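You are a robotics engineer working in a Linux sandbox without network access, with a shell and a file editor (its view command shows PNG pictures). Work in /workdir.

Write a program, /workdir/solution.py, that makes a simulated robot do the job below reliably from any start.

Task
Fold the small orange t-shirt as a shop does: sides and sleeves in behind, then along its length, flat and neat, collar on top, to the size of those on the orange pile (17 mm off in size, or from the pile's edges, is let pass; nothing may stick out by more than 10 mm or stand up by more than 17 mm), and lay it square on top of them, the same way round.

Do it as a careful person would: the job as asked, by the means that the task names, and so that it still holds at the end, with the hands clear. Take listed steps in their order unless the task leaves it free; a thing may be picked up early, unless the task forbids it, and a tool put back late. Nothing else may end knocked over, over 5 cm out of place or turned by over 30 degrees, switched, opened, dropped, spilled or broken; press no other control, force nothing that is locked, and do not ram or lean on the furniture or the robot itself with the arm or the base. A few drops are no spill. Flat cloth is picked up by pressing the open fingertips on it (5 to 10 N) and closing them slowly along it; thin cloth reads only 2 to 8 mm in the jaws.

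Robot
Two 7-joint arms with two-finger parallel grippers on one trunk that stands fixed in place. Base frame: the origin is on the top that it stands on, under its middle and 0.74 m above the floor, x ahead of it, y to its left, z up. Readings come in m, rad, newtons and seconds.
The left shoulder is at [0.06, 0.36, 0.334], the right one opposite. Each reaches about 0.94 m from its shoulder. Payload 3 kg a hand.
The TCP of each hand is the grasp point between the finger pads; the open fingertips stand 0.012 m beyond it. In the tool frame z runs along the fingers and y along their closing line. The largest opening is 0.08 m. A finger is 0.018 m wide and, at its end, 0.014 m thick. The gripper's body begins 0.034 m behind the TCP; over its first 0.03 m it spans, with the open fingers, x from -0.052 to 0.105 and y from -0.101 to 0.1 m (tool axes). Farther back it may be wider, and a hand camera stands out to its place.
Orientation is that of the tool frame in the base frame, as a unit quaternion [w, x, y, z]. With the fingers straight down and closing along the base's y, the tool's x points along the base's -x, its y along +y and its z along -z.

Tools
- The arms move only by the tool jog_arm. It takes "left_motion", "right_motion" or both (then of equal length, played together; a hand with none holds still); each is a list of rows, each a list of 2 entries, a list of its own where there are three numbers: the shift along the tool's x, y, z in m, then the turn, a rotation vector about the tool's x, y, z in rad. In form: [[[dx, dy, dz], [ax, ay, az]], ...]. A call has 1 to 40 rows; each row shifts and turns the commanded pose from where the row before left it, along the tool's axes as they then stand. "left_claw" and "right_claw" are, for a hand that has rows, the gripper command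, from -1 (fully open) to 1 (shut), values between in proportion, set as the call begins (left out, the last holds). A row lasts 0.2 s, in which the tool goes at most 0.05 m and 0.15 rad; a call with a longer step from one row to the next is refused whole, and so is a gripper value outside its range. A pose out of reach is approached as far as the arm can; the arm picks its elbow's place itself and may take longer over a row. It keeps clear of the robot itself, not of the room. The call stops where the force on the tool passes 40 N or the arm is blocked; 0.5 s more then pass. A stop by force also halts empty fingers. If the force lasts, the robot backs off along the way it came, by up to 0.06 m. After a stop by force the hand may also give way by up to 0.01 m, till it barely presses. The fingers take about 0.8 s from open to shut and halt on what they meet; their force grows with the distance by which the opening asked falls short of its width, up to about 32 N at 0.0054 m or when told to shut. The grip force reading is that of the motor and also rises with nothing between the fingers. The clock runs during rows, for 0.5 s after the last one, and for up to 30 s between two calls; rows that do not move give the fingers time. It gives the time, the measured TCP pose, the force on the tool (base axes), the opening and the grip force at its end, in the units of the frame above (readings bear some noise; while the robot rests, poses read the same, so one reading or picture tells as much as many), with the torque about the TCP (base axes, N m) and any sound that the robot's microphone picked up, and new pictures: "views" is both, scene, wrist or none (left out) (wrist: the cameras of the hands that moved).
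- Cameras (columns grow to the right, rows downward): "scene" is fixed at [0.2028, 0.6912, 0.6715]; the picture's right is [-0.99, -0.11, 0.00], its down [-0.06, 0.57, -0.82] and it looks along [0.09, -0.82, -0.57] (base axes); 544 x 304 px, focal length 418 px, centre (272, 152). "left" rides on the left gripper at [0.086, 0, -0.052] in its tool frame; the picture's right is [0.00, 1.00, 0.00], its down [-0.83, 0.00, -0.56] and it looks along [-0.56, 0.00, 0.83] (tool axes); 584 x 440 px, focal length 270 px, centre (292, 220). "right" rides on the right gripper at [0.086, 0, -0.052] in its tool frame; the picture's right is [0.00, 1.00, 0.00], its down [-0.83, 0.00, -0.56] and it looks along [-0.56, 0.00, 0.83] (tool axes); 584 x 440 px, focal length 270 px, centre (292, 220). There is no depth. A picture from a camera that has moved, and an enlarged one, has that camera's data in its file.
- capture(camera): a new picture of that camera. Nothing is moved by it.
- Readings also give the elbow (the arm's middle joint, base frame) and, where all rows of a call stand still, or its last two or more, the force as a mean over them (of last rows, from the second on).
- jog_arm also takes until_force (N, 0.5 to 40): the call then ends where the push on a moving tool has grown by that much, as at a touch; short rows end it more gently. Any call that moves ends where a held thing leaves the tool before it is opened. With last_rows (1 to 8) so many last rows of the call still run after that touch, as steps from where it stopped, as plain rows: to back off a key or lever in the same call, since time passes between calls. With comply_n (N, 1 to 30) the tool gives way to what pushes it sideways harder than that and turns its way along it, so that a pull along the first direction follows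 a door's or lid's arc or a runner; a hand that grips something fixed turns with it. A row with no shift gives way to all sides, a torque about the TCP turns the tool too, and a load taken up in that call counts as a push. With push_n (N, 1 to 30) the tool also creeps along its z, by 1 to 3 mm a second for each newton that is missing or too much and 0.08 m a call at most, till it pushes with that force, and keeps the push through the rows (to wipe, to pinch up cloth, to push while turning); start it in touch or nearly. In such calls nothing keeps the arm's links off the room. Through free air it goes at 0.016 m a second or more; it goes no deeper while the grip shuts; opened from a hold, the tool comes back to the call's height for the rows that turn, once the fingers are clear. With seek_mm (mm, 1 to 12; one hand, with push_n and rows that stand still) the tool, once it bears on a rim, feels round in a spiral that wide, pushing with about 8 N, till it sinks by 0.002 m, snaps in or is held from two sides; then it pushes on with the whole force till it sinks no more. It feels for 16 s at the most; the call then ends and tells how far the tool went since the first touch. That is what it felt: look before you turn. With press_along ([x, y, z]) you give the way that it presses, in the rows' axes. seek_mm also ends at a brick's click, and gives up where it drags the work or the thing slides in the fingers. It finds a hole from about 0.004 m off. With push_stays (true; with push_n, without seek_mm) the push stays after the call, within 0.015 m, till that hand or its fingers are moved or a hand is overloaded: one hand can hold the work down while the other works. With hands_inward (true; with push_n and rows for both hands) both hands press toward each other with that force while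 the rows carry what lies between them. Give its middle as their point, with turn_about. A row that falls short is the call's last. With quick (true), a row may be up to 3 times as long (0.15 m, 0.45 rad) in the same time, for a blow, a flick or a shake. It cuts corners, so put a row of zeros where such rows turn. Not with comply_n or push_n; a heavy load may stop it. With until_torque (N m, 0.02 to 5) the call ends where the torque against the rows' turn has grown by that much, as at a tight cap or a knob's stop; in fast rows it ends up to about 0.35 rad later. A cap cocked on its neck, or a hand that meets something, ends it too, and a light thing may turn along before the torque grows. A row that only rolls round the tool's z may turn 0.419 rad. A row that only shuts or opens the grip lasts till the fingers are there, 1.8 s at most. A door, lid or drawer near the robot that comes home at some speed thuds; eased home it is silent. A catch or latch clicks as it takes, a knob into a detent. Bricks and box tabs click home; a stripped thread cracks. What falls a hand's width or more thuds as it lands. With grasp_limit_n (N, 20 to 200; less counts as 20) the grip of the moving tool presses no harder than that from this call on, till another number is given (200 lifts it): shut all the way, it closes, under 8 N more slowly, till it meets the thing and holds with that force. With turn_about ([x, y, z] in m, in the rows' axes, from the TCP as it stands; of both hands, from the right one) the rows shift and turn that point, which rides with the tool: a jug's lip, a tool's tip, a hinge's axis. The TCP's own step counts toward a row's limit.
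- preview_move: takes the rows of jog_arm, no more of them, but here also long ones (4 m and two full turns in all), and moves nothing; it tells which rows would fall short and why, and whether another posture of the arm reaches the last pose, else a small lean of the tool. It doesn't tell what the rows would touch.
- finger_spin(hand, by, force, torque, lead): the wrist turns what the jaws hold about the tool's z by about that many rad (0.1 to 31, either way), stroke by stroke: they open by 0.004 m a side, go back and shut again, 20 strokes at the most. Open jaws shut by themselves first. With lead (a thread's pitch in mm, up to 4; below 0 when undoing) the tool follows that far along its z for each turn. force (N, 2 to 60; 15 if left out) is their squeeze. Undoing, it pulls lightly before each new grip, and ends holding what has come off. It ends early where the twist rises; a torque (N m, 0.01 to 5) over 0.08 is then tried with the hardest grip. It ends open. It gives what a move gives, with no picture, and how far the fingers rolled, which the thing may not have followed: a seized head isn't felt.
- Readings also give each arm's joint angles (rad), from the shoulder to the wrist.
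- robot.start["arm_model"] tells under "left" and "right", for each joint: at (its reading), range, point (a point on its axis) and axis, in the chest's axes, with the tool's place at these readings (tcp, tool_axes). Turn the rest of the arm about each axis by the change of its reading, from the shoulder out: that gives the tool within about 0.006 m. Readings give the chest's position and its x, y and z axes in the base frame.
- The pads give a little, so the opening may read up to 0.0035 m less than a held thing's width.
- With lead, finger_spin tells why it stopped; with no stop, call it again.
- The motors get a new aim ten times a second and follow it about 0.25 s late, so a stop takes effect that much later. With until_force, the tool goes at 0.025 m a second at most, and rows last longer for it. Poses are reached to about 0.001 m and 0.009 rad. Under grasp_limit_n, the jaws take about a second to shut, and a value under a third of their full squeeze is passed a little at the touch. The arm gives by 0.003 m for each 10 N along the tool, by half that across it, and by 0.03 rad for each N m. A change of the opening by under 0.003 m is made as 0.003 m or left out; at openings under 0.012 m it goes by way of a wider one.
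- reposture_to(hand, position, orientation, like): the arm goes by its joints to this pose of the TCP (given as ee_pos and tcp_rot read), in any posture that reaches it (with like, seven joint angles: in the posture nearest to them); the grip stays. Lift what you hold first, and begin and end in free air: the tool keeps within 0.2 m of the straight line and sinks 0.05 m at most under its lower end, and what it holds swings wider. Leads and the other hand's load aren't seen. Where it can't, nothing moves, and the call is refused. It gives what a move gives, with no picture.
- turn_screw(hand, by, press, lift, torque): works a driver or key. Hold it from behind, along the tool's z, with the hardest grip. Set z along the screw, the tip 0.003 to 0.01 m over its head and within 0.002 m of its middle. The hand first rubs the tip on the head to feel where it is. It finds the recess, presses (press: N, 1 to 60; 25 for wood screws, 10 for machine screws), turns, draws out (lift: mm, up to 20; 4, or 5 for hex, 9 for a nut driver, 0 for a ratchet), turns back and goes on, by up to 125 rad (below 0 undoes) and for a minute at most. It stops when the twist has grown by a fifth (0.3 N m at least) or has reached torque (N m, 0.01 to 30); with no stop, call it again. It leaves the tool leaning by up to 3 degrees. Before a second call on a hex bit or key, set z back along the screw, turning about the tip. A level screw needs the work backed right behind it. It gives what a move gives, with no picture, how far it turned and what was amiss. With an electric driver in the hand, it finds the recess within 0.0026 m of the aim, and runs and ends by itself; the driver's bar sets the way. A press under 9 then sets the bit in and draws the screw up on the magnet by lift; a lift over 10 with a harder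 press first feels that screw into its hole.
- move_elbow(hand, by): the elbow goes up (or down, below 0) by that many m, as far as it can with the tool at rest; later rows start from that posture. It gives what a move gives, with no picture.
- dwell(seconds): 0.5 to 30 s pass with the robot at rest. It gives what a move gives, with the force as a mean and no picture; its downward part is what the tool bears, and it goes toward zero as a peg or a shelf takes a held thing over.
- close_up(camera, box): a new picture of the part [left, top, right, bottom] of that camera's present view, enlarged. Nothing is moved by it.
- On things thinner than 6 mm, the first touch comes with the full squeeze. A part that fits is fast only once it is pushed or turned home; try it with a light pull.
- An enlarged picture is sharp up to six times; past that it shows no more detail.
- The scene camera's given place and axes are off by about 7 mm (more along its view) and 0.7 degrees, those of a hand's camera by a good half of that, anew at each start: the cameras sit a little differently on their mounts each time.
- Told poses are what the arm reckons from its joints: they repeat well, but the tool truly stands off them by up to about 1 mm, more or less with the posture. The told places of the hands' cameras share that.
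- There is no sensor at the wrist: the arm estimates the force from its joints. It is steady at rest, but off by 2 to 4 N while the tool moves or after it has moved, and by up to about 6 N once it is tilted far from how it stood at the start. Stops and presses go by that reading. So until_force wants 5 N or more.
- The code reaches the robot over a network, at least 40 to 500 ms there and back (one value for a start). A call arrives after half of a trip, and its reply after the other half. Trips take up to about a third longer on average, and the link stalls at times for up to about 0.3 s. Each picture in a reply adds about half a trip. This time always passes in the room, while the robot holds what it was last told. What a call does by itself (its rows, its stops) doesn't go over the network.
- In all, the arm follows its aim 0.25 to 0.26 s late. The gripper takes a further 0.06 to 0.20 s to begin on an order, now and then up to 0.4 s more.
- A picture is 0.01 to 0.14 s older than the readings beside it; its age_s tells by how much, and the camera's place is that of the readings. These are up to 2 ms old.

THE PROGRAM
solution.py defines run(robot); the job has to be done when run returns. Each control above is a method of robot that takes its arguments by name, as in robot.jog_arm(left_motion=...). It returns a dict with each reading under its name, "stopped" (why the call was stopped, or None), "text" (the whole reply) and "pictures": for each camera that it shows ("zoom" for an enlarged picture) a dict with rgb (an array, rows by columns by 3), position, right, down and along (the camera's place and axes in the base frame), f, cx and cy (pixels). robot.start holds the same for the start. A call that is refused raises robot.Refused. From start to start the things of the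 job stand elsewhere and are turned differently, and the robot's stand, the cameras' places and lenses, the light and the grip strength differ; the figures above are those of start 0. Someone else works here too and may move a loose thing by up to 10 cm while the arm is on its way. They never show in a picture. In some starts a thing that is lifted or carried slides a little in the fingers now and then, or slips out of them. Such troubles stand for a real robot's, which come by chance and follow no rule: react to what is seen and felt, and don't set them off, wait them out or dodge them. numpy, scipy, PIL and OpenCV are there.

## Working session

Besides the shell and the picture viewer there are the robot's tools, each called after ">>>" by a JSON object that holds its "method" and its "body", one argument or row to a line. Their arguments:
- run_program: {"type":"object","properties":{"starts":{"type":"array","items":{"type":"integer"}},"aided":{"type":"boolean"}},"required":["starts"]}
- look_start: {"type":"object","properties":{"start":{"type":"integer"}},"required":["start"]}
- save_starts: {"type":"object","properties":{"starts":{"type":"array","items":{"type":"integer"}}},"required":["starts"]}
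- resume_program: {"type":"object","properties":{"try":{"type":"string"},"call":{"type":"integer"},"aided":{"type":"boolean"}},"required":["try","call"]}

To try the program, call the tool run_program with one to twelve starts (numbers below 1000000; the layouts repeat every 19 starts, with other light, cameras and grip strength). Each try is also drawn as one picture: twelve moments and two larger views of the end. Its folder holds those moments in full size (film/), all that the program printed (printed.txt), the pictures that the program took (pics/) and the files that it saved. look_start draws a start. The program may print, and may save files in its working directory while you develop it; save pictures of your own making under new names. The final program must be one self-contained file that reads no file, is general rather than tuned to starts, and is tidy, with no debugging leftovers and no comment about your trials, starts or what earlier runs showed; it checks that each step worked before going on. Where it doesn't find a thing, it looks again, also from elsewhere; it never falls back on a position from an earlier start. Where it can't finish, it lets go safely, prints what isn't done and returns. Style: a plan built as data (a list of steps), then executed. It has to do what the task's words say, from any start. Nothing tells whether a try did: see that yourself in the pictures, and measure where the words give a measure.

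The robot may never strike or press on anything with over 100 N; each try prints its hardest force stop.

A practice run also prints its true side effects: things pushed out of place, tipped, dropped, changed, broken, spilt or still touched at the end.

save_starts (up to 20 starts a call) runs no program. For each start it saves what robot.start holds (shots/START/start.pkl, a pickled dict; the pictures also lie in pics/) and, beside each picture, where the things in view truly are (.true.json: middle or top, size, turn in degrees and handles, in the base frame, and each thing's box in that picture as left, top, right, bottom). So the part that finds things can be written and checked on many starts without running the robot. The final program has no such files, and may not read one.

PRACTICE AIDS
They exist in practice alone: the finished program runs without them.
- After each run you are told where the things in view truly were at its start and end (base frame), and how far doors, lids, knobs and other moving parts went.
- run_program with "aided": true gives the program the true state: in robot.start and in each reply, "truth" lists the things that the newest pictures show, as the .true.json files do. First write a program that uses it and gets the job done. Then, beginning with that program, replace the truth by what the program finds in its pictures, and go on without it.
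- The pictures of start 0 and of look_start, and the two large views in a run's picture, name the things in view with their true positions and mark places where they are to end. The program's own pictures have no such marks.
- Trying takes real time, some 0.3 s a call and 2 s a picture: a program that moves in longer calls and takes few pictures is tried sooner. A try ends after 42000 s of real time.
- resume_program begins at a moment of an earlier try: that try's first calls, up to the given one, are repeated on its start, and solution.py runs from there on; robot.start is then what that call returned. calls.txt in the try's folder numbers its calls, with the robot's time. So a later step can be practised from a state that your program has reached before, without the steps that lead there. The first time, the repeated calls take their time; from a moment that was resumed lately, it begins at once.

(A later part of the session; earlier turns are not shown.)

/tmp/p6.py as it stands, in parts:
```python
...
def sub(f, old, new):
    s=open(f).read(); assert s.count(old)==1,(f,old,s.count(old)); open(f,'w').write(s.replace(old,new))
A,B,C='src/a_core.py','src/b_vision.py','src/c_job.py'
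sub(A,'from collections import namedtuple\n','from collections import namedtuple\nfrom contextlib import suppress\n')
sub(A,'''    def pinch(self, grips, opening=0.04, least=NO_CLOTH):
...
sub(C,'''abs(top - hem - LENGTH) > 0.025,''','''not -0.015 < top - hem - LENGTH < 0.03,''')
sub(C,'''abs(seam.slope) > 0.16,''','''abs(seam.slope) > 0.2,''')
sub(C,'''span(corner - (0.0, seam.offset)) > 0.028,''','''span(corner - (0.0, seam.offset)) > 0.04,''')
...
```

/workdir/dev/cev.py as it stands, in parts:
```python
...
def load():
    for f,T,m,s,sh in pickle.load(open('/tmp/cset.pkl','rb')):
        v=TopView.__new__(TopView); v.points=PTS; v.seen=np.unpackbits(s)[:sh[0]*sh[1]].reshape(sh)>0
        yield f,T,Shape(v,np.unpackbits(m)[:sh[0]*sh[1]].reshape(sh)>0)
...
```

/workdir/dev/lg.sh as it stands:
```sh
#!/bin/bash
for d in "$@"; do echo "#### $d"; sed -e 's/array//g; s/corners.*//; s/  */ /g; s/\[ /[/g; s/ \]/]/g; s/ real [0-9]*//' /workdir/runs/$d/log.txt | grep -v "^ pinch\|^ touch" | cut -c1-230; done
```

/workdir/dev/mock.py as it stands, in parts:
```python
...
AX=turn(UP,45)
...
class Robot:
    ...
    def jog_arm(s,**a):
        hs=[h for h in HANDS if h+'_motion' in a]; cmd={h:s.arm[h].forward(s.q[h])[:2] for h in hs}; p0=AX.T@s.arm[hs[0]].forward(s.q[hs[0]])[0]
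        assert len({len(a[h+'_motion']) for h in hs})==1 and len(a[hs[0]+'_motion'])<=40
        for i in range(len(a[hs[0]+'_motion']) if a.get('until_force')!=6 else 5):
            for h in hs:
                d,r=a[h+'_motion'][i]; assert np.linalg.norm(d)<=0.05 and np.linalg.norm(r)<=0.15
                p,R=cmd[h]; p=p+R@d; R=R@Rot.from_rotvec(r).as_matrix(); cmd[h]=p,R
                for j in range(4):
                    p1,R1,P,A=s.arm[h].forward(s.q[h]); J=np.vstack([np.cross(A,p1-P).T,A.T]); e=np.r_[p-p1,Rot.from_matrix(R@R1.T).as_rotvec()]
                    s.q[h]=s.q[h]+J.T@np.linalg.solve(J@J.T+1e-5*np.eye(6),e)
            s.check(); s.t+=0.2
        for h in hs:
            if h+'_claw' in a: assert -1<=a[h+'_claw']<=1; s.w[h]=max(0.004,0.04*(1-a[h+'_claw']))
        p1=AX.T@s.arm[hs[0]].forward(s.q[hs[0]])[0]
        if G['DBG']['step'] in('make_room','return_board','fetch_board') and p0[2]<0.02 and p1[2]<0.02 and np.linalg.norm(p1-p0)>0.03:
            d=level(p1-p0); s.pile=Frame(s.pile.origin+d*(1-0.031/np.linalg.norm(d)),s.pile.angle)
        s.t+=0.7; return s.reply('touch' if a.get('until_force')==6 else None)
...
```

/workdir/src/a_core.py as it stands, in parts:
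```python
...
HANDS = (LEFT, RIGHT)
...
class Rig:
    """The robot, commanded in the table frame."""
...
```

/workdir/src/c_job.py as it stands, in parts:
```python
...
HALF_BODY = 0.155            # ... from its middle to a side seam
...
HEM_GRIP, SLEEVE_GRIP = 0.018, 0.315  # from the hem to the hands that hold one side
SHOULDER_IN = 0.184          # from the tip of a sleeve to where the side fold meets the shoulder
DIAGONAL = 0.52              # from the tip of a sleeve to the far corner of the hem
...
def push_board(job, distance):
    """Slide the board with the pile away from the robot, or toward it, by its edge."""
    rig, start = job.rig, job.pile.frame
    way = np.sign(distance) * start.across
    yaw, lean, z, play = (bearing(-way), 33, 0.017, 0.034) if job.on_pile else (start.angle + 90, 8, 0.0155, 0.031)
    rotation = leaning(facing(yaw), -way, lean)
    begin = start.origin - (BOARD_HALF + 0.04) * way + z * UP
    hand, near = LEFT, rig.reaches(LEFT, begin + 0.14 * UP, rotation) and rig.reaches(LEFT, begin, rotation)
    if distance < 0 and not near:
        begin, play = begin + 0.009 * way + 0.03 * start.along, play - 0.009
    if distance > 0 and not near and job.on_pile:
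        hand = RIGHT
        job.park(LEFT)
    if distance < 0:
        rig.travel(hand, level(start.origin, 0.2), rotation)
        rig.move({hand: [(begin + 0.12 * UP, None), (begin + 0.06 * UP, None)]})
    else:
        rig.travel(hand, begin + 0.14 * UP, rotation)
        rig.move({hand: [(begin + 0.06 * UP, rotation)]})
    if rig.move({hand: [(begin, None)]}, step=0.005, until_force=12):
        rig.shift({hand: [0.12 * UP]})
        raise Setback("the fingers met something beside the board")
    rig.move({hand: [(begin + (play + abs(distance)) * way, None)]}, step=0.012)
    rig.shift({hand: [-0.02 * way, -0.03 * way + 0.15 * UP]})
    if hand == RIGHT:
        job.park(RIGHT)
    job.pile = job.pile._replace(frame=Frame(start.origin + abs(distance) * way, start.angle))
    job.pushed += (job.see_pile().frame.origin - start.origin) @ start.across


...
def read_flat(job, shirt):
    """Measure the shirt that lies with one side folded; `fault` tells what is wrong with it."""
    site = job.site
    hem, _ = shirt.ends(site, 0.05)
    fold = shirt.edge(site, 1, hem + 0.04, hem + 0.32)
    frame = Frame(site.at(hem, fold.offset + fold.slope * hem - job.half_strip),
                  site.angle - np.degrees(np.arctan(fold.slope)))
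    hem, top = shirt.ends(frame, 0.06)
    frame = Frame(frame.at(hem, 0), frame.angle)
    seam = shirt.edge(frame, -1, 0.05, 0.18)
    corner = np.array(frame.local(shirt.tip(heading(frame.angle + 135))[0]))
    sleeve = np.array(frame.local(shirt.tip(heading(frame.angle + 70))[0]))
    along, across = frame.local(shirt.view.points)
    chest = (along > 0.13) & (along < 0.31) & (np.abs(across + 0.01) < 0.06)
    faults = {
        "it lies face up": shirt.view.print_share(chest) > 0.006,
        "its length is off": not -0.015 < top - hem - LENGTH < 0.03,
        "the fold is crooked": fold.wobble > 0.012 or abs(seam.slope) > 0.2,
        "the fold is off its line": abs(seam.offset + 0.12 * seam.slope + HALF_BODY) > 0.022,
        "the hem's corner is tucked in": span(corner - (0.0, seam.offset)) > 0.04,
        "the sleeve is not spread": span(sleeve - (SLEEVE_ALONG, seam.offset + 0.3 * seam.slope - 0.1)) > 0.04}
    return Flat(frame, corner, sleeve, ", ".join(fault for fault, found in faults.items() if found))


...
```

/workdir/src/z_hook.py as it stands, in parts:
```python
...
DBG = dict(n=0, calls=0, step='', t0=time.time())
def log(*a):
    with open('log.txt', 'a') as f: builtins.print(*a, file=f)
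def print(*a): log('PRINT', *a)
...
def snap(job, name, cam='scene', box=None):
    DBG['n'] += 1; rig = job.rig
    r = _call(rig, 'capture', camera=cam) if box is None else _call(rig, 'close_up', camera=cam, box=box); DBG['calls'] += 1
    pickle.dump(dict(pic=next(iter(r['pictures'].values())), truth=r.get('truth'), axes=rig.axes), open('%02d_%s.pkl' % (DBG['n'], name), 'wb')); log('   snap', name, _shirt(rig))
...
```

View /tmp/v.png

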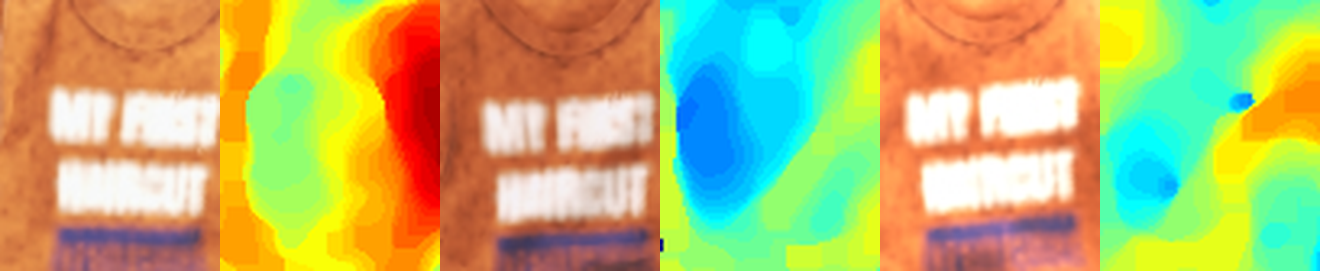

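```bash
cd /workdir; cat > /tmp/p8.py <<'EOF'
exec(open('/tmp/p6.py').read().split("sub(A,'from coll")[0])
sub(C,'SHOULDER_IN = 0.184','SHOULDER_IN = 0.193')
sub(C,'seam.offset + 0.3 * seam.slope - 0.1)) > 0.04}','seam.offset + 0.3 * seam.slope - 0.1)) > 0.05}')
sub(C,'0.12 * seam.slope + HALF_BODY) > 0.022','0.12 * seam.slope + HALF_BODY) > 0.027')
sub(C,'abs(seam.slope) > 0.2,','abs(seam.slope) > 0.22,')
EOF
python3 /tmp/p8.py
cat > src/t_batch.py <<'EOF'

REAL_LIMIT = 4300
_let_go = let_go
def let_go(job):
    snap(job, 'fail')
    _let_go(job)
_take_fold_run = run
def run(robot):
    global FOLD_BITE
    FOLD_BITE = (0.031, 0.041)[int(abs(robot.start['left_ee_pos'][0]) * 1e4) % 2]; log('FOLD_BITE', FOLD_BITE)
    _take_fold_run(robot)
_follow = Rig.follow
class J: pass
def follow(rig, stations, **o):
    r = _follow(rig, stations, **o); J.rig = rig
    if DBG['step'] == 'lay_on_pile' and o.get('rest'):
        snap(J, 'hang', 'scene', [40, 40, 340, 260]); log('   widths', [rig.now[h + '_grip_width'] for h in HANDS])
    return r
Rig.follow = follow
EOF
sed -i 's|        p1=AX.T@s.arm\[hs\[0\]\].forward(s.q\[hs\[0\]\])\[0\]|&\n        if G["DBG"]["step"] in("fetch_board","return_board") and p1[2]<0.02 and "until_force" in a: pp,RR,P,_=s.arm[hs[0]].forward(s.q[hs[0]]); print("  board",G["DBG"]["step"],hs[0],p1.round(3),"reach %.3f"%np.linalg.norm(pp-0.207*RR[:,2]-P[0]),s.q[hs[0]].round(2))|' dev/mock.py
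src/mk.sh z_hook.py; timeout 550 python3 dev/mock.py 1 3 5 7 9 11 15 17 18 2>&1 | grep -v "'arms') (0.00[0-9]\|elbow left lay_d" | cut -c1-200 | head -60; python3 - <<'EOF'
import pickle
s=pickle.load(open('/workdir/shots/0/start.pkl','rb')); p=s['pictures']['scene']
import numpy as np
c=np.cos(np.pi/4); AX=np.array([[c,-c,0],[c,c,0],[0,0,1]])
for q in ([0.57,-0.02,0.3],[0.57,-0.02,0.08],[0.57,-0.12,0.05]):
    d=AX@q-np.array(p['position']); z=d@p['along']; print(p['cx']+p['f']*(d@p['right'])/z,p['cy']+p['f']*(d@p['down'])/z)
EOF
```

```text
  board fetch_board left [ 0.842 -0.153  0.016] reach 0.689 [-0.18  0.84 -0.04  1.63  0.16  0.78 -2.6 ]
1 t=422
    ('lay_flat', 'rpole') (-0.001, 74, [0.23, 0.05, 0.15], [1.7, 0.26, -0.25, 2.3, 1.07, 0.43, -0.12])
  board fetch_board left [ 0.844 -0.268  0.015] reach 0.761 [-0.06  1.07 -0.03  1.19  0.12  1.   -2.66]
3 t=421
  board fetch_board left [ 0.853 -0.225  0.015] reach 0.732 [-0.12  0.97 -0.03  1.39  0.18  0.87 -2.29]
  board return_board left [ 0.452 -0.395  0.017] reach 0.661 [ 0.68  0.81 -0.03  1.73 -0.73  0.88 -0.81]
5 t=422
  board fetch_board left [ 0.857 -0.154  0.015] reach 0.706 [-0.2   0.89 -0.02  1.55  0.06  0.85 -2.94]
  no IK return_board right [ 0.43  -0.12   0.167]
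  board return_board right [ 0.443 -0.012  0.017] reach 0.652 [ 1.29  0.89 -0.11  1.65 -1.06  0.35 -1.39]
7 t=454
    ('lay_flat', 'rpole') (-0.003, 626, [0.23, 0.05, 0.15], [1.7, 0.27, -0.25, 2.29, 1.07, 0.43, -0.11])
  board fetch_board left [ 0.857 -0.075  0.015] reach 0.656 [-0.29  0.77 -0.04  1.79  0.23  0.68 -2.37]
  board return_board left [ 0.453 -0.289  0.017] reach 0.575 [ 0.65  0.62 -0.04  2.08 -0.77  0.8  -0.61]
9 t=447
  board fetch_board left [ 0.865 -0.135  0.015] reach 0.696 [-0.22  0.86 -0.04  1.6   0.18  0.79 -2.49]
  board return_board left [ 0.44  -0.241  0.017] reach 0.503 [ 0.65  0.51 -0.06  2.3  -1.04  0.64 -0.56]
11 t=421
  board fetch_board left [ 0.857 -0.034  0.015] reach 0.642 [-0.34  0.74 -0.05  1.85  0.2   0.67 -2.55]
  board return_board left [ 0.444 -0.184  0.017] reach 0.459 [ 0.61  0.44 -0.06  2.44 -1.08  0.63 -0.44]
15 t=445
    ('lay_flat', 'rpole') (-0.001, 1200, [0.23, 0.05, 0.15], [1.7, 0.27, -0.26, 2.3, 1.07, 0.43, -0.12])
  board fetch_board left [ 0.857 -0.31   0.016] reach 0.800 [-0.04  1.3  -0.02  0.75  0.08  1.21 -2.75]
17 t=434
  board fetch_board left [ 0.85  -0.077  0.016] reach 0.657 [-0.28  0.77 -0.04  1.79  0.18  0.71 -2.62]
  board return_board left [ 0.702 -0.106  0.017] reach 0.612 [-0.16  0.68 -0.07  1.95  0.5   1.02  0.37]
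18 t=462
114.82054503739445 256.2143462978516
147.56788478435186 359.2370140834912
124.1918869669681 322.47924397803
```

```bash
cd /workdir; sed -i 's/begin + 0.009 \* way + 0.03 \* start.along, play - 0.009/begin + 0.014 * way + 0.038 * start.along, play - 0.014/' src/c_job.py
sed -i "s|        snap(J, 'hang', 'scene', \[40, 40, 340, 260\]); log|        [snap(J, 'hang' + h[0], h, [142, 150, 442, 400]) for h in HANDS]; log|" src/t_batch.py
src/mk.sh z_hook.py t_batch.py; timeout 300 python3 dev/mock.py 17 2>&1 | grep -v "'arms') (0.00[0-9]\|elbow left lay_d" | cut -c1-200 | head; tail -5 /tmp/mock/log.txt
```

```text
  board fetch_board left [ 0.854 -0.301  0.016] reach 0.792 [-0.04  1.24 -0.02  0.88  0.09  1.16 -2.76]
17 t=434
    ('take_fold', 'arms') (-0.001, 143, [0.19, -0.13, 0.02], [1.23, 0.4, -0.07, 2.52, -0.32, 0.28, 0.69])
    ('lay_on_pile', 'arms') (-0.001, 144, [0.19, -0.14, 0.05], [1.12, 0.32, 0.02, 2.57, -0.23, 0.28, 0.57])
   laid [-0.009 -0.01 ] [ 0.    -0.004 -0.    -0.003] summit [-0.062  0.   ] 0.102 up True pile [ 0.603 -0.259  0.   ] 72 [0.225 0.187]
STEP return_board call 188 t=422 real 3
   snap side None
PRINT The shirt lies folded on the pile.
END real 3
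```

>>> {"method": "run_program", "body": {
  "starts": [57,58,59,60,62,64,68,69,70,71,74,75],
  "aided": true
}}

```text
start 57: the program ran to its end; ended at 330 s after 153 calls; force stops 0; side effects: kt tee is still touched; picture: runs/050_start57/film.png
truly, at the start (base frame, m): small orange t-shirt middle [0.178, 0.033, 0.022], its own corners (two of the hem, then the upper outer ends) [[0.227, 0.007, 0.003], [0.171, 0.033, 0.002], [0.208, 0.097, 0.001], [0.114, -0.072, 0.002]], the middle of its top edge [0.122, 0.048, 0.002], 22% lying open; folded orange t-shirt middle [0.448, 0.304, 0.037], turned 57.0 degrees; folded orange t-shirt middle [0.432, 0.303, 0.016], turned 54.0 degrees; shirt board middle [0.441, 0.303, 0.003], turned 55.0 degrees
truly, at the end (base frame, m): small orange t-shirt middle [0.346, 0.047, 0.012], its own corners (two of the hem, then the upper outer ends) [[0.385, -0.043, 0.011], [0.433, 0.006, 0.007], [0.316, -0.022, 0.017], [0.372, 0.092, 0.015]], the middle of its top edge [0.448, -0.024, 0.002], 26% lying open; folded orange t-shirt middle [0.447, 0.317, 0.016], turned 58.0 degrees; shirt board middle [0.456, 0.317, 0.003], turned 59.0 degrees; folded orange t-shirt middle [0.463, 0.319, 0.037], turned 60.0 degrees

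start 58: the program ran to its end; ended at 367 s after 164 calls; force stops 0; side effects: kt board was pushed out of place; picture: runs/050_start58/film.png
truly, at the start (base frame, m): small orange t-shirt middle [0.265, 0.038, 0.022], its own corners (two of the hem, then the upper outer ends) [[0.316, 0.015, 0.003], [0.258, 0.037, 0.002], [0.291, 0.103, 0.001], [0.207, -0.071, 0.002]], the middle of its top edge [0.209, 0.049, 0.002], 22% lying open; folded orange t-shirt middle [0.531, 0.274, 0.037], turned 51.0 degrees; folded orange t-shirt middle [0.517, 0.276, 0.016], turned 49.0 degrees; shirt board middle [0.524, 0.274, 0.003], turned 50.0 degrees
truly, at the end (base frame, m): small orange t-shirt middle [0.345, 0.041, 0.013], its own corners (two of the hem, then the upper outer ends) [[0.4, -0.056, 0.011], [0.459, 0.011, 0.018], [0.329, 0.0, 0.017], [0.362, 0.095, 0.009]], the middle of its top edge [0.438, -0.03, 0.002], 25% lying open; folded orange t-shirt middle [0.594, 0.377, 0.016], turned 51.0 degrees; folded orange t-shirt middle [0.61, 0.376, 0.037], turned 53.0 degrees; shirt board middle [0.603, 0.376, 0.003], turned 52.0 degrees

start 59: the program ran to its end; ended at 340 s after 163 calls; force stops 1, the hardest at 84 N; side effects: kt tee is still touched; picture: runs/050_start59/film.png
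truly, at the start (base frame, m): small orange t-shirt middle [0.333, 0.108, 0.022], its own corners (two of the hem, then the upper outer ends) [[0.388, 0.105, 0.003], [0.326, 0.104, 0.002], [0.332, 0.178, 0.001], [0.319, -0.015, 0.001]], the middle of its top edge [0.276, 0.097, 0.002], 22% lying open; folded orange t-shirt middle [0.67, 0.362, 0.037], turned 23.0 degrees; folded orange t-shirt middle [0.661, 0.366, 0.016], turned 20.0 degrees; shirt board middle [0.664, 0.365, 0.003], turned 22.0 degrees
truly, at the end (base frame, m): small orange t-shirt middle [0.36, -0.058, 0.029], its own corners (two of the hem, then the upper outer ends) [[0.416, 0.151, 0.005], [0.45, 0.089, 0.007], [0.311, -0.153, 0.001], [0.295, -0.026, 0.012]], the middle of its top edge [0.316, -0.157, 0.152], 30% lying open; folded orange t-shirt middle [0.661, 0.366, 0.016], turned 20.0 degrees; shirt board middle [0.664, 0.365, 0.003], turned 22.0 degrees; folded orange t-shirt middle [0.67, 0.362, 0.037], turned 23.0 degrees

start 60: the program ran to its end; ended at 340 s after 175 calls; force stops 1, the hardest at 40 N; side effects: kt board was pushed out of place; picture: runs/050_start60/film.png
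truly, at the start (base frame, m): small orange t-shirt middle [0.41, 0.063, 0.022], its own corners (two of the hem, then the upper outer ends) [[0.465, 0.068, 0.003], [0.404, 0.059, 0.002], [0.401, 0.133, 0.001], [0.411, -0.06, 0.002]], the middle of its top edge [0.355, 0.046, 0.002], 21% lying open; folded orange t-shirt middle [0.593, 0.224, 0.037], turned 37.0 degrees; folded orange t-shirt middle [0.588, 0.234, 0.016], turned 35.0 degrees; shirt board middle [0.586, 0.225, 0.003], turned 36.0 degrees
truly, at the end (base frame, m): small orange t-shirt middle [0.357, -0.016, 0.02], its own corners (two of the hem, then the upper outer ends) [[0.247, -0.111, 0.003], [0.343, -0.066, 0.004], [0.449, 0.066, 0.001], [0.362, 0.007, 0.009]], the middle of its top edge [0.434, 0.133, 0.006], 26% lying open

start 62: the program ran to its end; ended at 356 s after 179 calls; force stops 0; side effects: kt board was pushed out of place; kt tee is still touched; picture: runs/050_start62/film.png
truly, at the start (base frame, m): small orange t-shirt middle [0.418, 0.038, 0.022], its own corners (two of the hem, then the upper outer ends) [[0.462, 0.005, 0.003], [0.41, 0.039, 0.002], [0.456, 0.097, 0.001], [0.338, -0.055, 0.002]], the middle of its top edge [0.365, 0.062, 0.002], 22% lying open; folded orange t-shirt middle [0.731, 0.303, 0.037], turned 66.0 degrees; folded orange t-shirt middle [0.719, 0.302, 0.016], turned 63.0 degrees; shirt board middle [0.724, 0.301, 0.003], turned 64.0 degrees
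truly, at the end (base frame, m): small orange t-shirt middle [0.544, 0.087, 0.358], its own corners (two of the hem, then the upper outer ends) [[0.531, 0.036, 0.178], [0.616, 0.102, 0.142], [0.479, 0.11, 0.287], [0.534, 0.108, 0.379]], the middle of its top edge [0.512, 0.052, 0.482], 13% lying open

start 64: the program ran to its end; ended at 351 s after 159 calls; force stops 0; side effects: kt board was pushed out of place; picture: runs/050_start64/film.png
truly, at the start (base frame, m): small orange t-shirt middle [0.294, 0.146, 0.022], its own corners (two of the hem, then the upper outer ends) [[0.35, 0.141, 0.003], [0.288, 0.143, 0.002], [0.298, 0.216, 0.001], [0.274, 0.025, 0.002]], the middle of its top edge [0.237, 0.139, 0.002], 22% lying open; folded orange t-shirt middle [0.537, 0.405, 0.037], turned 27.0 degrees; folded orange t-shirt middle [0.529, 0.41, 0.016], turned 24.0 degrees; shirt board middle [0.531, 0.407, 0.003], turned 26.0 degrees
truly, at the end (base frame, m): small orange t-shirt middle [0.476, 0.363, 0.064], its own corners (two of the hem, then the upper outer ends) [[0.396, 0.397, 0.049], [0.46, 0.423, 0.052], [0.406, 0.375, 0.065], [0.515, 0.403, 0.08]], the middle of its top edge [0.394, 0.461, 0.034], 27% lying open; folded orange t-shirt middle [0.472, 0.367, 0.037], turned 31.0 degrees; folded orange t-shirt middle [0.465, 0.373, 0.016], turned 28.0 degrees; shirt board middle [0.465, 0.369, 0.003], turned 29.0 degrees

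start 68: the program ran to its end; ended at 306 s after 177 calls; force stops 1, the hardest at 40 N; side effects: none; picture: runs/050_start68/film.png
truly, at the start (base frame, m): small orange t-shirt middle [0.405, 0.122, 0.022], its own corners (two of the hem, then the upper outer ends) [[0.457, 0.103, 0.003], [0.398, 0.12, 0.002], [0.424, 0.189, 0.001], [0.356, 0.009, 0.002]], the middle of its top edge [0.347, 0.129, 0.002], 22% lying open; folded orange t-shirt middle [0.634, 0.386, 0.037], turned 60.0 degrees; folded orange t-shirt middle [0.618, 0.384, 0.016], turned 57.0 degrees; shirt board middle [0.627, 0.384, 0.003], turned 59.0 degrees
truly, at the end (base frame, m): small orange t-shirt middle [0.346, 0.107, 0.01], its own corners (two of the hem, then the upper outer ends) [[0.291, 0.032, 0.018], [0.192, 0.071, 0.001], [0.465, -0.096, 0.008], [0.467, 0.255, 0.025]], the middle of its top edge [0.51, 0.158, 0.002], 61% lying open; folded orange t-shirt middle [0.634, 0.386, 0.037], turned 60.0 degrees; folded orange t-shirt middle [0.618, 0.384, 0.016], turned 57.0 degrees; shirt board middle [0.627, 0.384, 0.003], turned 59.0 degrees

start 69: the program ran to its end; ended at 387 s after 163 calls; force stops 0; side effects: none; picture: runs/050_start69/film.png
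truly, at the start (base frame, m): small orange t-shirt middle [0.2, 0.043, 0.022], its own corners (two of the hem, then the upper outer ends) [[0.254, 0.033, 0.003], [0.193, 0.041, 0.002], [0.209, 0.113, 0.001], [0.168, -0.076, 0.002]], the middle of its top edge [0.142, 0.041, 0.002], 22% lying open; folded orange t-shirt middle [0.488, 0.31, 0.037], turned 55.0 degrees; folded orange t-shirt middle [0.471, 0.309, 0.016], turned 52.0 degrees; shirt board middle [0.481, 0.309, 0.003], turned 54.0 degrees
truly, at the end (base frame, m): small orange t-shirt middle [0.511, 0.312, 0.061], its own corners (two of the hem, then the upper outer ends) [[0.424, 0.324, 0.049], [0.448, 0.409, 0.053], [0.466, 0.272, 0.06], [0.537, 0.363, 0.069]], the middle of its top edge [0.405, 0.372, 0.048], 26% lying open; folded orange t-shirt middle [0.503, 0.315, 0.037], turned 61.0 degrees; folded orange t-shirt middle [0.488, 0.313, 0.016], turned 59.0 degrees; shirt board middle [0.496, 0.313, 0.003], turned 60.0 degrees

start 70: the program ran to its end; ended at 356 s after 169 calls; force stops 0; side effects: none; picture: runs/050_start70/film.png
truly, at the start (base frame, m): small orange t-shirt middle [0.351, 0.061, 0.022], its own corners (two of the hem, then the upper outer ends) [[0.399, 0.032, 0.003], [0.344, 0.061, 0.002], [0.384, 0.123, 0.001], [0.28, -0.04, 0.002]], the middle of its top edge [0.296, 0.079, 0.002], 22% lying open; folded orange t-shirt middle [0.572, 0.166, 0.037], turned 45.0 degrees; folded orange t-shirt middle [0.563, 0.171, 0.016], turned 42.0 degrees; shirt board middle [0.565, 0.166, 0.003], turned 43.0 degrees
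truly, at the end (base frame, m): small orange t-shirt middle [0.605, 0.178, 0.065], its own corners (two of the hem, then the upper outer ends) [[0.517, 0.192, 0.052], [0.575, 0.251, 0.052], [0.542, 0.157, 0.066], [0.627, 0.236, 0.075]], the middle of its top edge [0.504, 0.255, 0.041], 26% lying open; folded orange t-shirt middle [0.6, 0.183, 0.037], turned 48.0 degrees; folded orange t-shirt middle [0.588, 0.187, 0.016], turned 45.0 degrees; shirt board middle [0.593, 0.184, 0.003], turned 46.0 degrees

start 71: the program ran to its end; ended at 379 s after 181 calls; force stops 0; side effects: kt tee is still touched; picture: runs/050_start71/film.png
truly, at the start (base frame, m): small orange t-shirt middle [0.248, 0.156, 0.022], its own corners (two of the hem, then the upper outer ends) [[0.298, 0.131, 0.003], [0.241, 0.155, 0.002], [0.275, 0.22, 0.001], [0.187, 0.048, 0.002]], the middle of its top edge [0.192, 0.169, 0.002], 22% lying open; folded orange t-shirt middle [0.51, 0.29, 0.037], turned 60.0 degrees; folded orange t-shirt middle [0.495, 0.288, 0.016], turned 58.0 degrees; shirt board middle [0.503, 0.288, 0.003], turned 59.0 degrees
truly, at the end (base frame, m): small orange t-shirt middle [0.339, 0.057, 0.014], its own corners (two of the hem, then the upper outer ends) [[0.373, -0.059, 0.012], [0.445, 0.015, 0.016], [0.317, 0.021, 0.016], [0.353, 0.102, 0.016]], the middle of its top edge [0.431, -0.01, 0.002], 21% lying open; folded orange t-shirt middle [0.506, 0.286, 0.016], turned 62.0 degrees; shirt board middle [0.512, 0.285, 0.003], turned 64.0 degrees; folded orange t-shirt middle [0.519, 0.287, 0.037], turned 65.0 degrees

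start 74: the program ran to its end; ended at 361 s after 163 calls; force stops 0; side effects: none; picture: runs/050_start74/film.png
truly, at the start (base frame, m): small orange t-shirt middle [0.276, 0.008, 0.022], its own corners (two of the hem, then the upper outer ends) [[0.331, -0.005, 0.003], [0.27, 0.006, 0.002], [0.288, 0.077, 0.001], [0.241, -0.11, 0.002]], the middle of its top edge [0.219, 0.008, 0.002], 22% lying open; folded orange t-shirt middle [0.623, 0.245, 0.037], turned 28.0 degrees; folded orange t-shirt middle [0.616, 0.251, 0.016], turned 25.0 degrees; shirt board middle [0.617, 0.247, 0.003], turned 27.0 degrees
truly, at the end (base frame, m): small orange t-shirt middle [0.607, 0.219, 0.063], its own corners (two of the hem, then the upper outer ends) [[0.52, 0.26, 0.049], [0.584, 0.315, 0.05], [0.54, 0.185, 0.061], [0.65, 0.26, 0.076]], the middle of its top edge [0.522, 0.304, 0.049], 24% lying open; folded orange t-shirt middle [0.606, 0.232, 0.037], turned 33.0 degrees; folded orange t-shirt middle [0.6, 0.24, 0.016], turned 31.0 degrees; shirt board middle [0.599, 0.234, 0.003], turned 32.0 degrees

start 75: the program ran to its end; ended at 346 s after 163 calls; force stops 0; side effects: kt board was pushed out of place; picture: runs/050_start75/film.png
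truly, at the start (base frame, m): small orange t-shirt middle [0.213, -0.051, 0.022], its own corners (two of the hem, then the upper outer ends) [[0.262, -0.078, 0.003], [0.206, -0.051, 0.002], [0.243, 0.012, 0.001], [0.147, -0.155, 0.002]], the middle of its top edge [0.157, -0.035, 0.002], 22% lying open; folded orange t-shirt middle [0.422, 0.192, 0.037], turned 57.0 degrees; folded orange t-shirt middle [0.406, 0.19, 0.016], turned 54.0 degrees; shirt board middle [0.415, 0.191, 0.003], turned 56.0 degrees
truly, at the end (base frame, m): small orange t-shirt middle [0.498, 0.298, 0.064], its own corners (two of the hem, then the upper outer ends) [[0.39, 0.255, 0.056], [0.458, 0.374, 0.049], [0.452, 0.266, 0.058], [0.518, 0.338, 0.073]], the middle of its top edge [0.406, 0.397, 0.043], 27% lying open; folded orange t-shirt middle [0.487, 0.294, 0.037], turned 60.0 degrees; folded orange t-shirt middle [0.472, 0.292, 0.016], turned 58.0 degrees; shirt board middle [0.48, 0.292, 0.003], turned 59.0 degrees
```

```bash
cd /workdir; for s in 57 58 59 60 62 64 68 69 70 71 74 75; do echo "## $s"; grep -h "FOLD_B\|PRINT\|flat \|strip\|lowest\|STOPPED\|laid\|STEP lay_on\|widths\|snap side\|END" runs/050_start$s/log.txt | sed 's/  */ /g; s/corners.*//; s/pile \[.*//' | cut -c1-200; done
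```

```text
## 57
FOLD_BITE 0.031
 lowest [ 0.006 -0.036 -0.515] -80
STEP lay_flat call 75 t=142 real 2746 ('l', 0.0023) ('r', 0.0018)
 flat [ 0.52 -0.131 0. ] 174.3 [ 0.013 -0.163] [ 0.328 -0.265] len 0.417 seam [-0.166 -0.029 0.008] it lies face up
 flat [ 0.52 -0.143 0. ] 166.5 [-0. -0.162] [ 0.315 -0.253] len 0.435 seam [-0.165 -0.009 0.001] 
 strip [ 0.478 -0.244 0. ] 179.2 [0.428 0.165]
 strip [ 0.364 -0.246 0. ] 182.4 [0.225 0.176]
 strip [ 0.271 -0.126 0. ] 271.1 [0.225 0.178]
STEP lay_on_pile call 153 t=330 real 4375 ('l', 0.0062) ('r', 0.0041)
STOPPED
END real 4375
## 58
FOLD_BITE 0.041
 lowest [-0.002 -0.038 -0.525] -93
STEP lay_flat call 71 t=142 real 2156 ('l', 0.0034) ('r', 0.0027)
 flat [ 0.537 -0.171 0. ] 166.1 [ 0.014 -0.07 ] [ 0.269 -0.234] len 0.411 seam [-0.093 -0.224 0.003] it lies face up, the fold is crooked, the fold is off its line, the sleeve is not spread
 flat [ 0.539 -0.147 0. ] 167.7 [ 0.003 -0.081] [ 0.301 -0.207] len 0.427 seam [-0.093 -0.122 0.003] the fold is off its line
 flat [ 0.539 -0.146 0. ] 167.9 [ 0.003 -0.081] [ 0.302 -0.207] len 0.428 seam [-0.093 -0.125 0.003] the fold is off its line
 flat [ 0.526 -0.136 0. ] 165.8 [ 0.004 -0.154] [ 0.307 -0.227] len 0.430 seam [-0.157 -0.002 0.004] it lies face up, the fold is crooked
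 flat [ 0.527 -0.135 0. ] 166.1 [ 0.005 -0.156] [ 0.309 -0.228] len 0.431 seam [-0.158 0.002 0.002] it lies face up, the fold is crooked
 flat [ 0.516 -0.138 0. ] 165.7 [ 0.001 -0.152] [ 0.305 -0.214] len 0.428 seam [-0.157 0.02 0.001] 
 strip [ 0.468 -0.23 0. ] 179.9 [0.424 0.164]
 strip [ 0.348 -0.231 0. ] 180.1 [0.211 0.166]
STOPPED
END real 4486
## 59
FOLD_BITE 0.031
 lowest [ 0. -0.039 -0.519] -90
PRINT Could not take the corner of its hem: the arm was stopped: stopped in row 2 (left hand): the force on the tool passed its limit at 84 N (the readings are from after the stop); the commanded pose
 lowest [-0.022 -0.082 -0.498] -105
PRINT Could not take the other sleeve: the fingers did not get hold of the cloth.
PRINT Could not take the other sleeve: the left hand does not hold the hem's corner.
PRINT Could not pick it up by a sleeve: the fingers did not get hold of the cloth.
 lowest [ 0.007 0.019 -0.486] 70
STOPPED
END real 4301
## 60
FOLD_BITE 0.031
 lowest [ 0.01 -0.032 -0.53 ] -72
STEP lay_flat call 67 t=125 real 1868 ('l', 0.0024) ('r', 0.0022)
 flat [ 0.527 -0.161 0. ] 174.5 [ 0.022 -0.17 ] [ 0.342 -0.253] len 0.382 seam [-0.164 -0.009 0.006] it lies face up, its length is off
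 flat [ 0.504 -0.171 0. ] 166.5 [ 0.039 -0.157] [ 0.332 -0.193] len 0.400 seam [-0.165 0.125 0.001] its length is off, the hem's corner is tucked in
 flat [ 0.504 -0.172 0. ] 166.3 [ 0.039 -0.157] [ 0.331 -0.194] len 0.400 seam [-0.164 0.122 0.001] its length is off
 flat [ 0.462 -0.157 0. ] 163.6 [ 0.025 -0.128] [ 0.354 -0.034] len 0.396 seam [-0.146 0.346 0.003] it lies face up, its length is off, the fold is crooked, the fold is off its line, the sleeve is not
 flat [ 0.461 -0.157 0. ] 163.4 [ 0.025 -0.128] [ 0.36 -0.033] len 0.396 seam [-0.146 0.34 0.003] it lies face up, its length is off, the fold is crooked, the fold is off its line, the sleeve is not s
PRINT Could not take the other side: the shirt does not lie where it should.
 lowest [-0.075 -0.007 -0.468] -175
PRINT Could not take the corner of its hem: the arm was stopped: stopped in row 1 (left hand): the force on the tool passed its limit at 40 N (the readings are from after the stop); the commanded pose
STOPPED
END real 4451
## 62
FOLD_BITE 0.031
 lowest [-0.033 -0.033 -0.518] -135
STEP lay_flat call 59 t=104 real 1645 ('l', 0.0028) ('r', 0.0025)
 flat [ 0.539 -0.163 0. ] 176.5 [ 0.015 -0.143] [ 0.339 -0.233] len 0.422 seam [-0.145 -0.062 0.002] it lies face up
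 flat [ 0.523 -0.176 0. ] 166.1 [ 0.016 -0.159] [ 0.31 -0.215] len 0.431 seam [-0.164 0.075 0.001] 
 strip [ 0.474 -0.271 0. ] 180.8 [0.419 0.165]
 strip [ 0.356 -0.281 0. ] 180.0 [0.204 0.171]
 strip [ 0.265 -0.12 0. ] 275.5 [0.207 0.174]
STEP lay_on_pile call 137 t=277 real 3367 ('l', 0.0056) ('r', 0.0048)
 widths [0.0053, 0.0045]
 laid [-0.007 0.012] [ 0.031 0. 0.075 -0.001] summit [0.048 0.056] 0.082 up True 
 laid [-0.007 0.012] [ 0.033 0. 0.023 -0.002] summit [0.046 0.052] 0.083 up True 
 laid [-0.007 0.012] [ 0.037 0.001 0.023 -0.002] summit [0.018 0.056] 0.082 up True 
STOPPED
END real 4376
## 64
FOLD_BITE 0.031
 lowest [ 0.018 -0.029 -0.529] -59
STEP lay_flat call 71 t=139 real 2102 ('l', 0.0024) ('r', 0.0022)
 flat [ 0.528 -0.127 0. ] 177.9 [ 0.018 -0.15 ] [ 0.344 -0.231] len 0.422 seam [-0.157 0. 0.003] it lies face up
 flat [ 0.522 -0.145 0. ] 167.2 [ 0.017 -0.168] [ 0.314 -0.236] len 0.433 seam [-0.171 0.071 0.003] 
 strip [ 0.486 -0.238 0. ] 180.0 [0.424 0.16 ]
 strip [ 0.371 -0.229 0. ] 181.8 [0.217 0.159]
 strip [ 0.271 -0.124 0. ] 272.6 [0.215 0.163]
STEP lay_on_pile call 149 t=329 real 3867 ('l', 0.0068) ('r', 0.0059)
 widths [0.0066, 0.0055]
STOPPED
END real 4309
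## 68
FOLD_BITE 0.041
 lowest [-0.002 -0.026 -0.525] -94
PRINT Could not take the corner of its hem: the arm was stopped: stopped in row 1 (left hand): the force on the tool passed its limit at 40 N (the readings are from after the stop); the commanded pose
 lowest [-0.009 -0.026 -0.457] -109
PRINT Could not take the other sleeve: the left hand does not hold the hem's corner.
PRINT Could not pick it up by a sleeve: the fingers did not get hold of the cloth.
 lowest [-0.024 0.075 -0.492] 107
STEP lay_flat call 171 t=287 real 4032 ('l', 0.0026) ('r', 0.0031)
STOPPED
END real 4321
## 69
FOLD_BITE 0.041
 lowest [ 0.023 -0.02 -0.52 ] -42
STEP lay_flat call 75 t=162 real 2413 ('l', 0.0029) ('r', 0.0021)
 flat [ 0.54 -0.143 0. ] 173.5 [-0. -0.138] [ 0.313 -0.252] len 0.424 seam [-0.141 -0.073 0.002] it lies face up
 flat [ 0.527 -0.144 0. ] 167.2 [ 0. -0.142] [ 0.313 -0.23 ] len 0.437 seam [-0.146 -0.036 0.002] 
 strip [ 0.473 -0.237 0. ] 178.9 [0.432 0.166]
 strip [ 0.348 -0.231 0. ] 181.4 [0.214 0.164]
 strip [ 0.267 -0.124 0. ] 272.0 [0.212 0.168]
STEP lay_on_pile call 153 t=364 real 4217 ('l', 0.0065) ('r', 0.0076)
 widths [0.0063, 0.0073]
STOPPED
END real 4588
## 70
FOLD_BITE 0.041
 lowest [-0.027 -0.039 -0.515] -124
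 lowest [ 0.052 -0.007 -0.524] -8
STEP lay_flat call 81 t=155 real 2267 ('l', 0.0026) ('r', 0.0024)
 flat [ 0.532 -0.17 0. ] 173.9 [ 0.008 -0.164] [ 0.339 -0.253] len 0.432 seam [-0.167 -0.007 0.002] it lies face up
 flat [ 0.528 -0.177 0. ] 166.8 [ 0.007 -0.167] [ 0.332 -0.241] len 0.441 seam [-0.167 -0.002 0.001] 
 strip [ 0.492 -0.276 0. ] 178.7 [0.435 0.175]
 strip [ 0.371 -0.28 0. ] 178.6 [0.219 0.171]
 strip [ 0.265 -0.124 0. ] 274.6 [0.218 0.175]
STEP lay_on_pile call 159 t=330 real 3947 ('l', 0.0077) ('r', 0.0086)
 widths [0.0074, 0.0084]
STOPPED
END real 4428
## 71
FOLD_BITE 0.041
 lowest [-0.008 -0.045 -0.522] -100
STEP lay_flat call 69 t=125 real 1955 ('l', 0.0024) ('r', 0.0024)
 flat [ 0.539 -0.12 0. ] 176.5 [ 0.013 -0.143] [ 0.335 -0.257] len 0.432 seam [-0.145 -0.119 0.003] it lies face up
 flat [ 0.526 -0.145 0. ] 165.4 [ 0.008 -0.157] [ 0.291 -0.237] len 0.437 seam [-0.162 0.017 0.001] the fold is crooked
 flat [ 0.526 -0.145 0. ] 165.5 [ 0.008 -0.159] [ 0.291 -0.236] len 0.436 seam [-0.162 0.024 0.001] the fold is crooked
 flat [ 0.521 -0.143 0. ] 166.5 [ 0.01 -0.157] [ 0.3 -0.228] len 0.439 seam [-0.16 0.149 0.002] it lies face up
 flat [ 0.522 -0.14 0. ] 167.1 [ 0.012 -0.159] [ 0.303 -0.227] len 0.438 seam [-0.163 0.162 0.002] it lies face up
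 flat [ 0.521 -0.147 0. ] 164.2 [ 0.017 -0.158] [ 0.294 -0.215] len 0.437 seam [-0.164 0.096 0.001] 
 strip [ 0.476 -0.242 0. ] 179.2 [0.423 0.142]
 strip [ 0.357 -0.235 0. ] 181.0 [0.21 0.157]
 strip [ 0.271 -0.119 0. ] 273.6 [0.21 0.159]
STEP lay_on_pile call 181 t=379 real 4433 ('l', 0.0017) ('r', 0.0041)
STOPPED
END real 4433
## 74
FOLD_BITE 0.041
 lowest [-0.012 -0.038 -0.515] -107
STEP lay_flat call 75 t=148 real 2305 ('l', 0.0024) ('r', 0.0024)
 flat [ 0.531 -0.17 0. ] 175.3 [ 0.015 -0.164] [ 0.341 -0.235] len 0.430 seam [-0.168 0.005 0.002] it lies face up
 flat [ 0.529 -0.173 0. ] 166.9 [-0.002 -0.149] [ 0.317 -0.241] len 0.435 seam [-0.155 -0.026 0.001] 
 strip [ 0.472 -0.271 0. ] 180.4 [0.428 0.163]
 strip [ 0.352 -0.266 0. ] 182.7 [0.213 0.161]
 strip [ 0.268 -0.123 0. ] 273.8 [0.214 0.165]
STEP lay_on_pile call 153 t=340 real 4126 ('l', 0.0075) ('r', 0.0081)
 widths [0.0069, 0.0081]
STOPPED
END real 4549
## 75
FOLD_BITE 0.041
 lowest [-0.018 -0.037 -0.512] -116
STEP lay_flat call 75 t=143 real 2231 ('l', 0.0027) ('r', 0.0026)
 flat [ 0.497 -0.165 0. ] 175.4 [ 0.008 -0.149] [ 0.34 -0.252] len 0.427 seam [-0.155 -0.08 0.001] it lies face up
 flat [ 0.488 -0.174 0. ] 165.3 [ 0.014 -0.163] [ 0.303 -0.234] len 0.438 seam [-0.167 0.041 0.001] 
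 strip [ 0.437 -0.265 0. ] 181.9 [0.424 0.152]
 strip [ 0.321 -0.277 0. ] 183.9 [0.214 0.171]
 strip [ 0.27 -0.125 0. ] 273.5 [0.212 0.173]
STEP lay_on_pile call 153 t=325 real 3954 ('l', 0.0053) ('r', 0.0053)
 widths [0.0052, 0.0051]
STOPPED
END real 4324
```

```bash
cd /workdir; for s in 59 60 68; do echo "## $s"; n=$(grep -n "force on the tool" runs/050_start$s/log.txt | head -1 | cut -d: -f1); sed -n "$((n-6)),$((n+2))p" runs/050_start$s/log.txt | sed 's/  */ /g; s/corners.*//' | cut -c1-420; c=$(grep "note.*force on" runs/050_start$s/log.txt | head -1 | awk '{print $2}'); sed -n "$((c-3)),$((c+1))p" runs/050_start$s/poses.txt | sed 's/  */ /g' | cut -c1-300; done
```

```text
## 59
STEP draw_out call 35 t=71 real 663 ('r', 0.0022)
STEP take_hem_corner call 38 t=84 real 950 ('r', 0.002)
 pic 11_take_hem_corner open 0.32 top 0.182 
 corner [ 0.392 -0.135 0. ] 51 angle 104 cuff False span 0.362 yaw 43
 pinch {'l': (array([ 0.388, -0.141, 0. ]), -39, 'z0.0182')}
 touch 46 ('l', array([ 0.39 , -0.14 , 0.015]), 0.0, [1.8, 0.5, 4.3]) gap 0.357
 note 47 jog_arm ['stopped in row 2 (left hand): the force on the tool passed its limit at 84 N (the readings are from after the stop); the commanded pose is now the measured one']
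PRINT Could not take the corner of its hem: the arm was stopped: stopped in row 2 (left hand): the force on the tool passed its limit at 84 N (the readings are from after the stop); the commanded pose is now the measured one.
 snap fail open 0.33 top 0.183 
44 take_hem_corner jog_arm L [ 0.389 -0.138 0.02 ] [ 0.04 0.38 0.36 2.83 -0.11 -0.13 0.59] w 0.0361 F [-0.5 -0.5 1.5] R [ 0.1 -0.349 0.188] [ 0.69 -0.44 -0.09 2.93 -0.05 0.7 -0.89] w 0.002 F [ 0. 1.4 -0.7]
45 take_hem_corner jog_arm L [ 0.39 -0.139 0.017] [ 0.05 0.39 0.35 2.82 -0.11 -0.14 0.59] w 0.0363 F [1.7 0.2 4.8] R [ 0.1 -0.349 0.188] [ 0.69 -0.44 -0.09 2.93 -0.05 0.7 -0.89] w 0.002 F [-0.1 1.2 -0.8]
46 take_hem_corner jog_arm L [ 0.39 -0.14 0.015] [ 0.04 0.4 0.36 2.82 -0.11 -0.14 0.59] w 0.0 F [1.8 0.5 4.3] R [ 0.1 -0.349 0.188] [ 0.69 -0.44 -0.09 2.93 -0.05 0.7 -0.89] w 0.002 F [-0.1 1.2 -0.7]
47 take_hem_corner jog_arm L [ 0.391 -0.14 0.017] [ 0.06 0.39 0.35 2.82 -0.1 -0.13 0.59] w 0.0358 F [ 3.2 0.8 13.7] R [ 0.1 -0.349 0.188] [ 0.69 -0.44 -0.09 2.93 -0.05 0.7 -0.89] w 0.002 F [ 0.5 1. -1.1]
49 take_hem_corner jog_arm L [ 0.39 -0.14 0.018] [ 0.06 0.39 0.35 2.82 -0.1 -0.12 0.59] w 0.0396 F [ 1. -0.1 2.7] R [ 0.1 -0.349 0.188] [ 0.69 -0.44 -0.09 2.93 -0.05 0.7 -0.89] w 0.002 F [ 0.6 0.6 -0.5]
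## 60
 lowest [-0.075 -0.007 -0.468] -175
STEP draw_out call 150 t=298 real 3933 ('r', 0.0023)
STEP take_hem_corner call 153 t=312 real 4076 ('r', 0.0023)
 pic 26_take_hem_corner open 0.27 top 0.173 
 corner [ 0.406 -0.194 0. ] 37 angle 117 cuff False span 0.322 yaw 195
 pinch {'l': (array([ 0.4 , -0.198, 0. ]), -53, 'z0.0192')}
 note 161 jog_arm ['stopped in row 1 (left hand): the force on the tool passed its limit at 40 N (the readings are from after the stop); the commanded pose is now the measured one']
 touch 161 ('l', array([ 0.402, -0.198, 0.017]), 0.0228, [-0.3, 0.6, -0.4]) gap 0.317
PRINT Could not take the corner of its hem: the arm was stopped: stopped in row 1 (left hand): the force on the tool passed its limit at 40 N (the readings are from after the stop); the commanded pose is now the measured one.
159 take_hem_corner jog_arm L [ 0.402 -0.198 0.019] [0.08 0.44 0.39 2.63 0.1 0.05 0.19] w 0.0364 F [-1.6 -0.2 -0.2] R [ 0.12 -0.342 0.178] [ 0.73 -0.36 -0.09 2.92 -0.06 0.58 -3.5 ] w 0.0023 F [1.9 2.3 0.6]
160 take_hem_corner jog_arm L [ 0.402 -0.197 0.018] [0.09 0.44 0.38 2.63 0.1 0.05 0.19] w 0.0362 F [-3.6 1.2 10. ] R [ 0.12 -0.342 0.178] [ 0.73 -0.36 -0.09 2.92 -0.06 0.58 -3.5 ] w 0.0023 F [1.8 2.1 0.5]
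161 take_hem_corner jog_arm L [ 0.402 -0.198 0.017] [0.09 0.44 0.38 2.63 0.1 0.05 0.19] w 0.0228 F [-0.3 0.6 -0.4] R [ 0.12 -0.342 0.178] [ 0.73 -0.36 -0.09 2.92 -0.06 0.58 -3.5 ] w 0.0023 F [1.8 2.1 0.5]
163 take_hem_corner jog_arm L [ 0.401 -0.199 0.018] [0.09 0.44 0.38 2.63 0.1 0.05 0.2 ] w 0.0394 F [-1.4 -2.4 2. ] R [ 0.12 -0.342 0.178] [ 0.73 -0.36 -0.09 2.92 -0.06 0.58 -3.5 ] w 0.0023 F [1.8 2.1 0.5]
164 take_hem_corner jog_arm L [ 0.402 -0.198 0.198] [-0.12 -0.2 0.65 2.66 0.48 0.64 -0. ] w 0.0398 F [-0.4 -1. -1.6] R [ 0.12 -0.342 0.178] [ 0.73 -0.36 -0.09 2.92 -0.06 0.58 -3.5 ] w 0.0023 F [1.9 2.1 0.4]
## 68
 lowest [-0.002 -0.026 -0.525] -94
STEP draw_out call 35 t=56 real 579 ('r', 0.0021)
STEP take_hem_corner call 38 t=68 real 827 ('r', 0.0021)
 pic 11_take_hem_corner open 0.31 top 0.183 
 corner [ 0.387 -0.144 0. ] 45 angle 102 cuff False span 0.352 yaw 43
 pinch {'l': (array([ 0.382, -0.149, 0. ]), -45, 'z0.0187')}
 note 46 jog_arm ['stopped in row 1 (left hand): the force on the tool passed its limit at 40 N (the readings are from after the stop); the commanded pose is now the measured one']
 touch 46 ('l', array([ 0.384, -0.148, 0.018]), 0.0036, [-0.9, -1.7, 0.2]) gap 0.348
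PRINT Could not take the corner of its hem: the arm was stopped: stopped in row 1 (left hand): the force on the tool passed its limit at 40 N (the readings are from after the stop); the commanded pose is now the measured one.
43 take_hem_corner jog_arm L [ 0.382 -0.149 0.019] [ 0.52 0.34 0.01 2.76 -0.07 0.04 0.61] w 0.0356 F [-1.8 -1.2 4.9] R [ 0.1 -0.348 0.19 ] [ 0.7 -0.44 -0.09 2.92 -0.05 0.71 -0.88] w 0.0021 F [0. 1.5 1.1]
44 take_hem_corner jog_arm L [ 0.384 -0.147 0.02 ] [ 0.02 0.39 0.41 2.8 -0.06 -0.1 0.47] w 0.0359 F [-0.9 0.9 -1.2] R [ 0.1 -0.348 0.19 ] [ 0.7 -0.44 -0.09 2.92 -0.05 0.71 -0.88] w 0.0021 F [-0.3 1.7 1.3]
45 take_hem_corner jog_arm L [ 0.384 -0.147 0.018] [ 0.04 0.39 0.39 2.8 -0.06 -0.09 0.47] w 0.0359 F [-2.4 2.8 7.4] R [ 0.1 -0.349 0.19 ] [ 0.7 -0.44 -0.09 2.92 -0.05 0.71 -0.88] w 0.0021 F [-0.3 1.7 1.1]
46 take_hem_corner jog_arm L [ 0.384 -0.148 0.018] [ 0.04 0.39 0.39 2.8 -0.06 -0.09 0.47] w 0.0036 F [-0.9 -1.7 0.2] R [ 0.1 -0.349 0.19 ] [ 0.7 -0.44 -0.09 2.92 -0.05 0.71 -0.88] w 0.0021 F [0. 1.6 1.3]
48 take_hem_corner jog_arm L [ 0.382 -0.149 0.018] [ 0.04 0.39 0.39 2.8 -0.06 -0.09 0.47] w 0.0382 F [-1.3 -6.1 4.5] R [ 0.1 -0.349 0.19 ] [ 0.7 -0.44 -0.09 2.92 -0.05 0.71 -0.88] w 0.0021 F [0. 1.6 1.3]
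```

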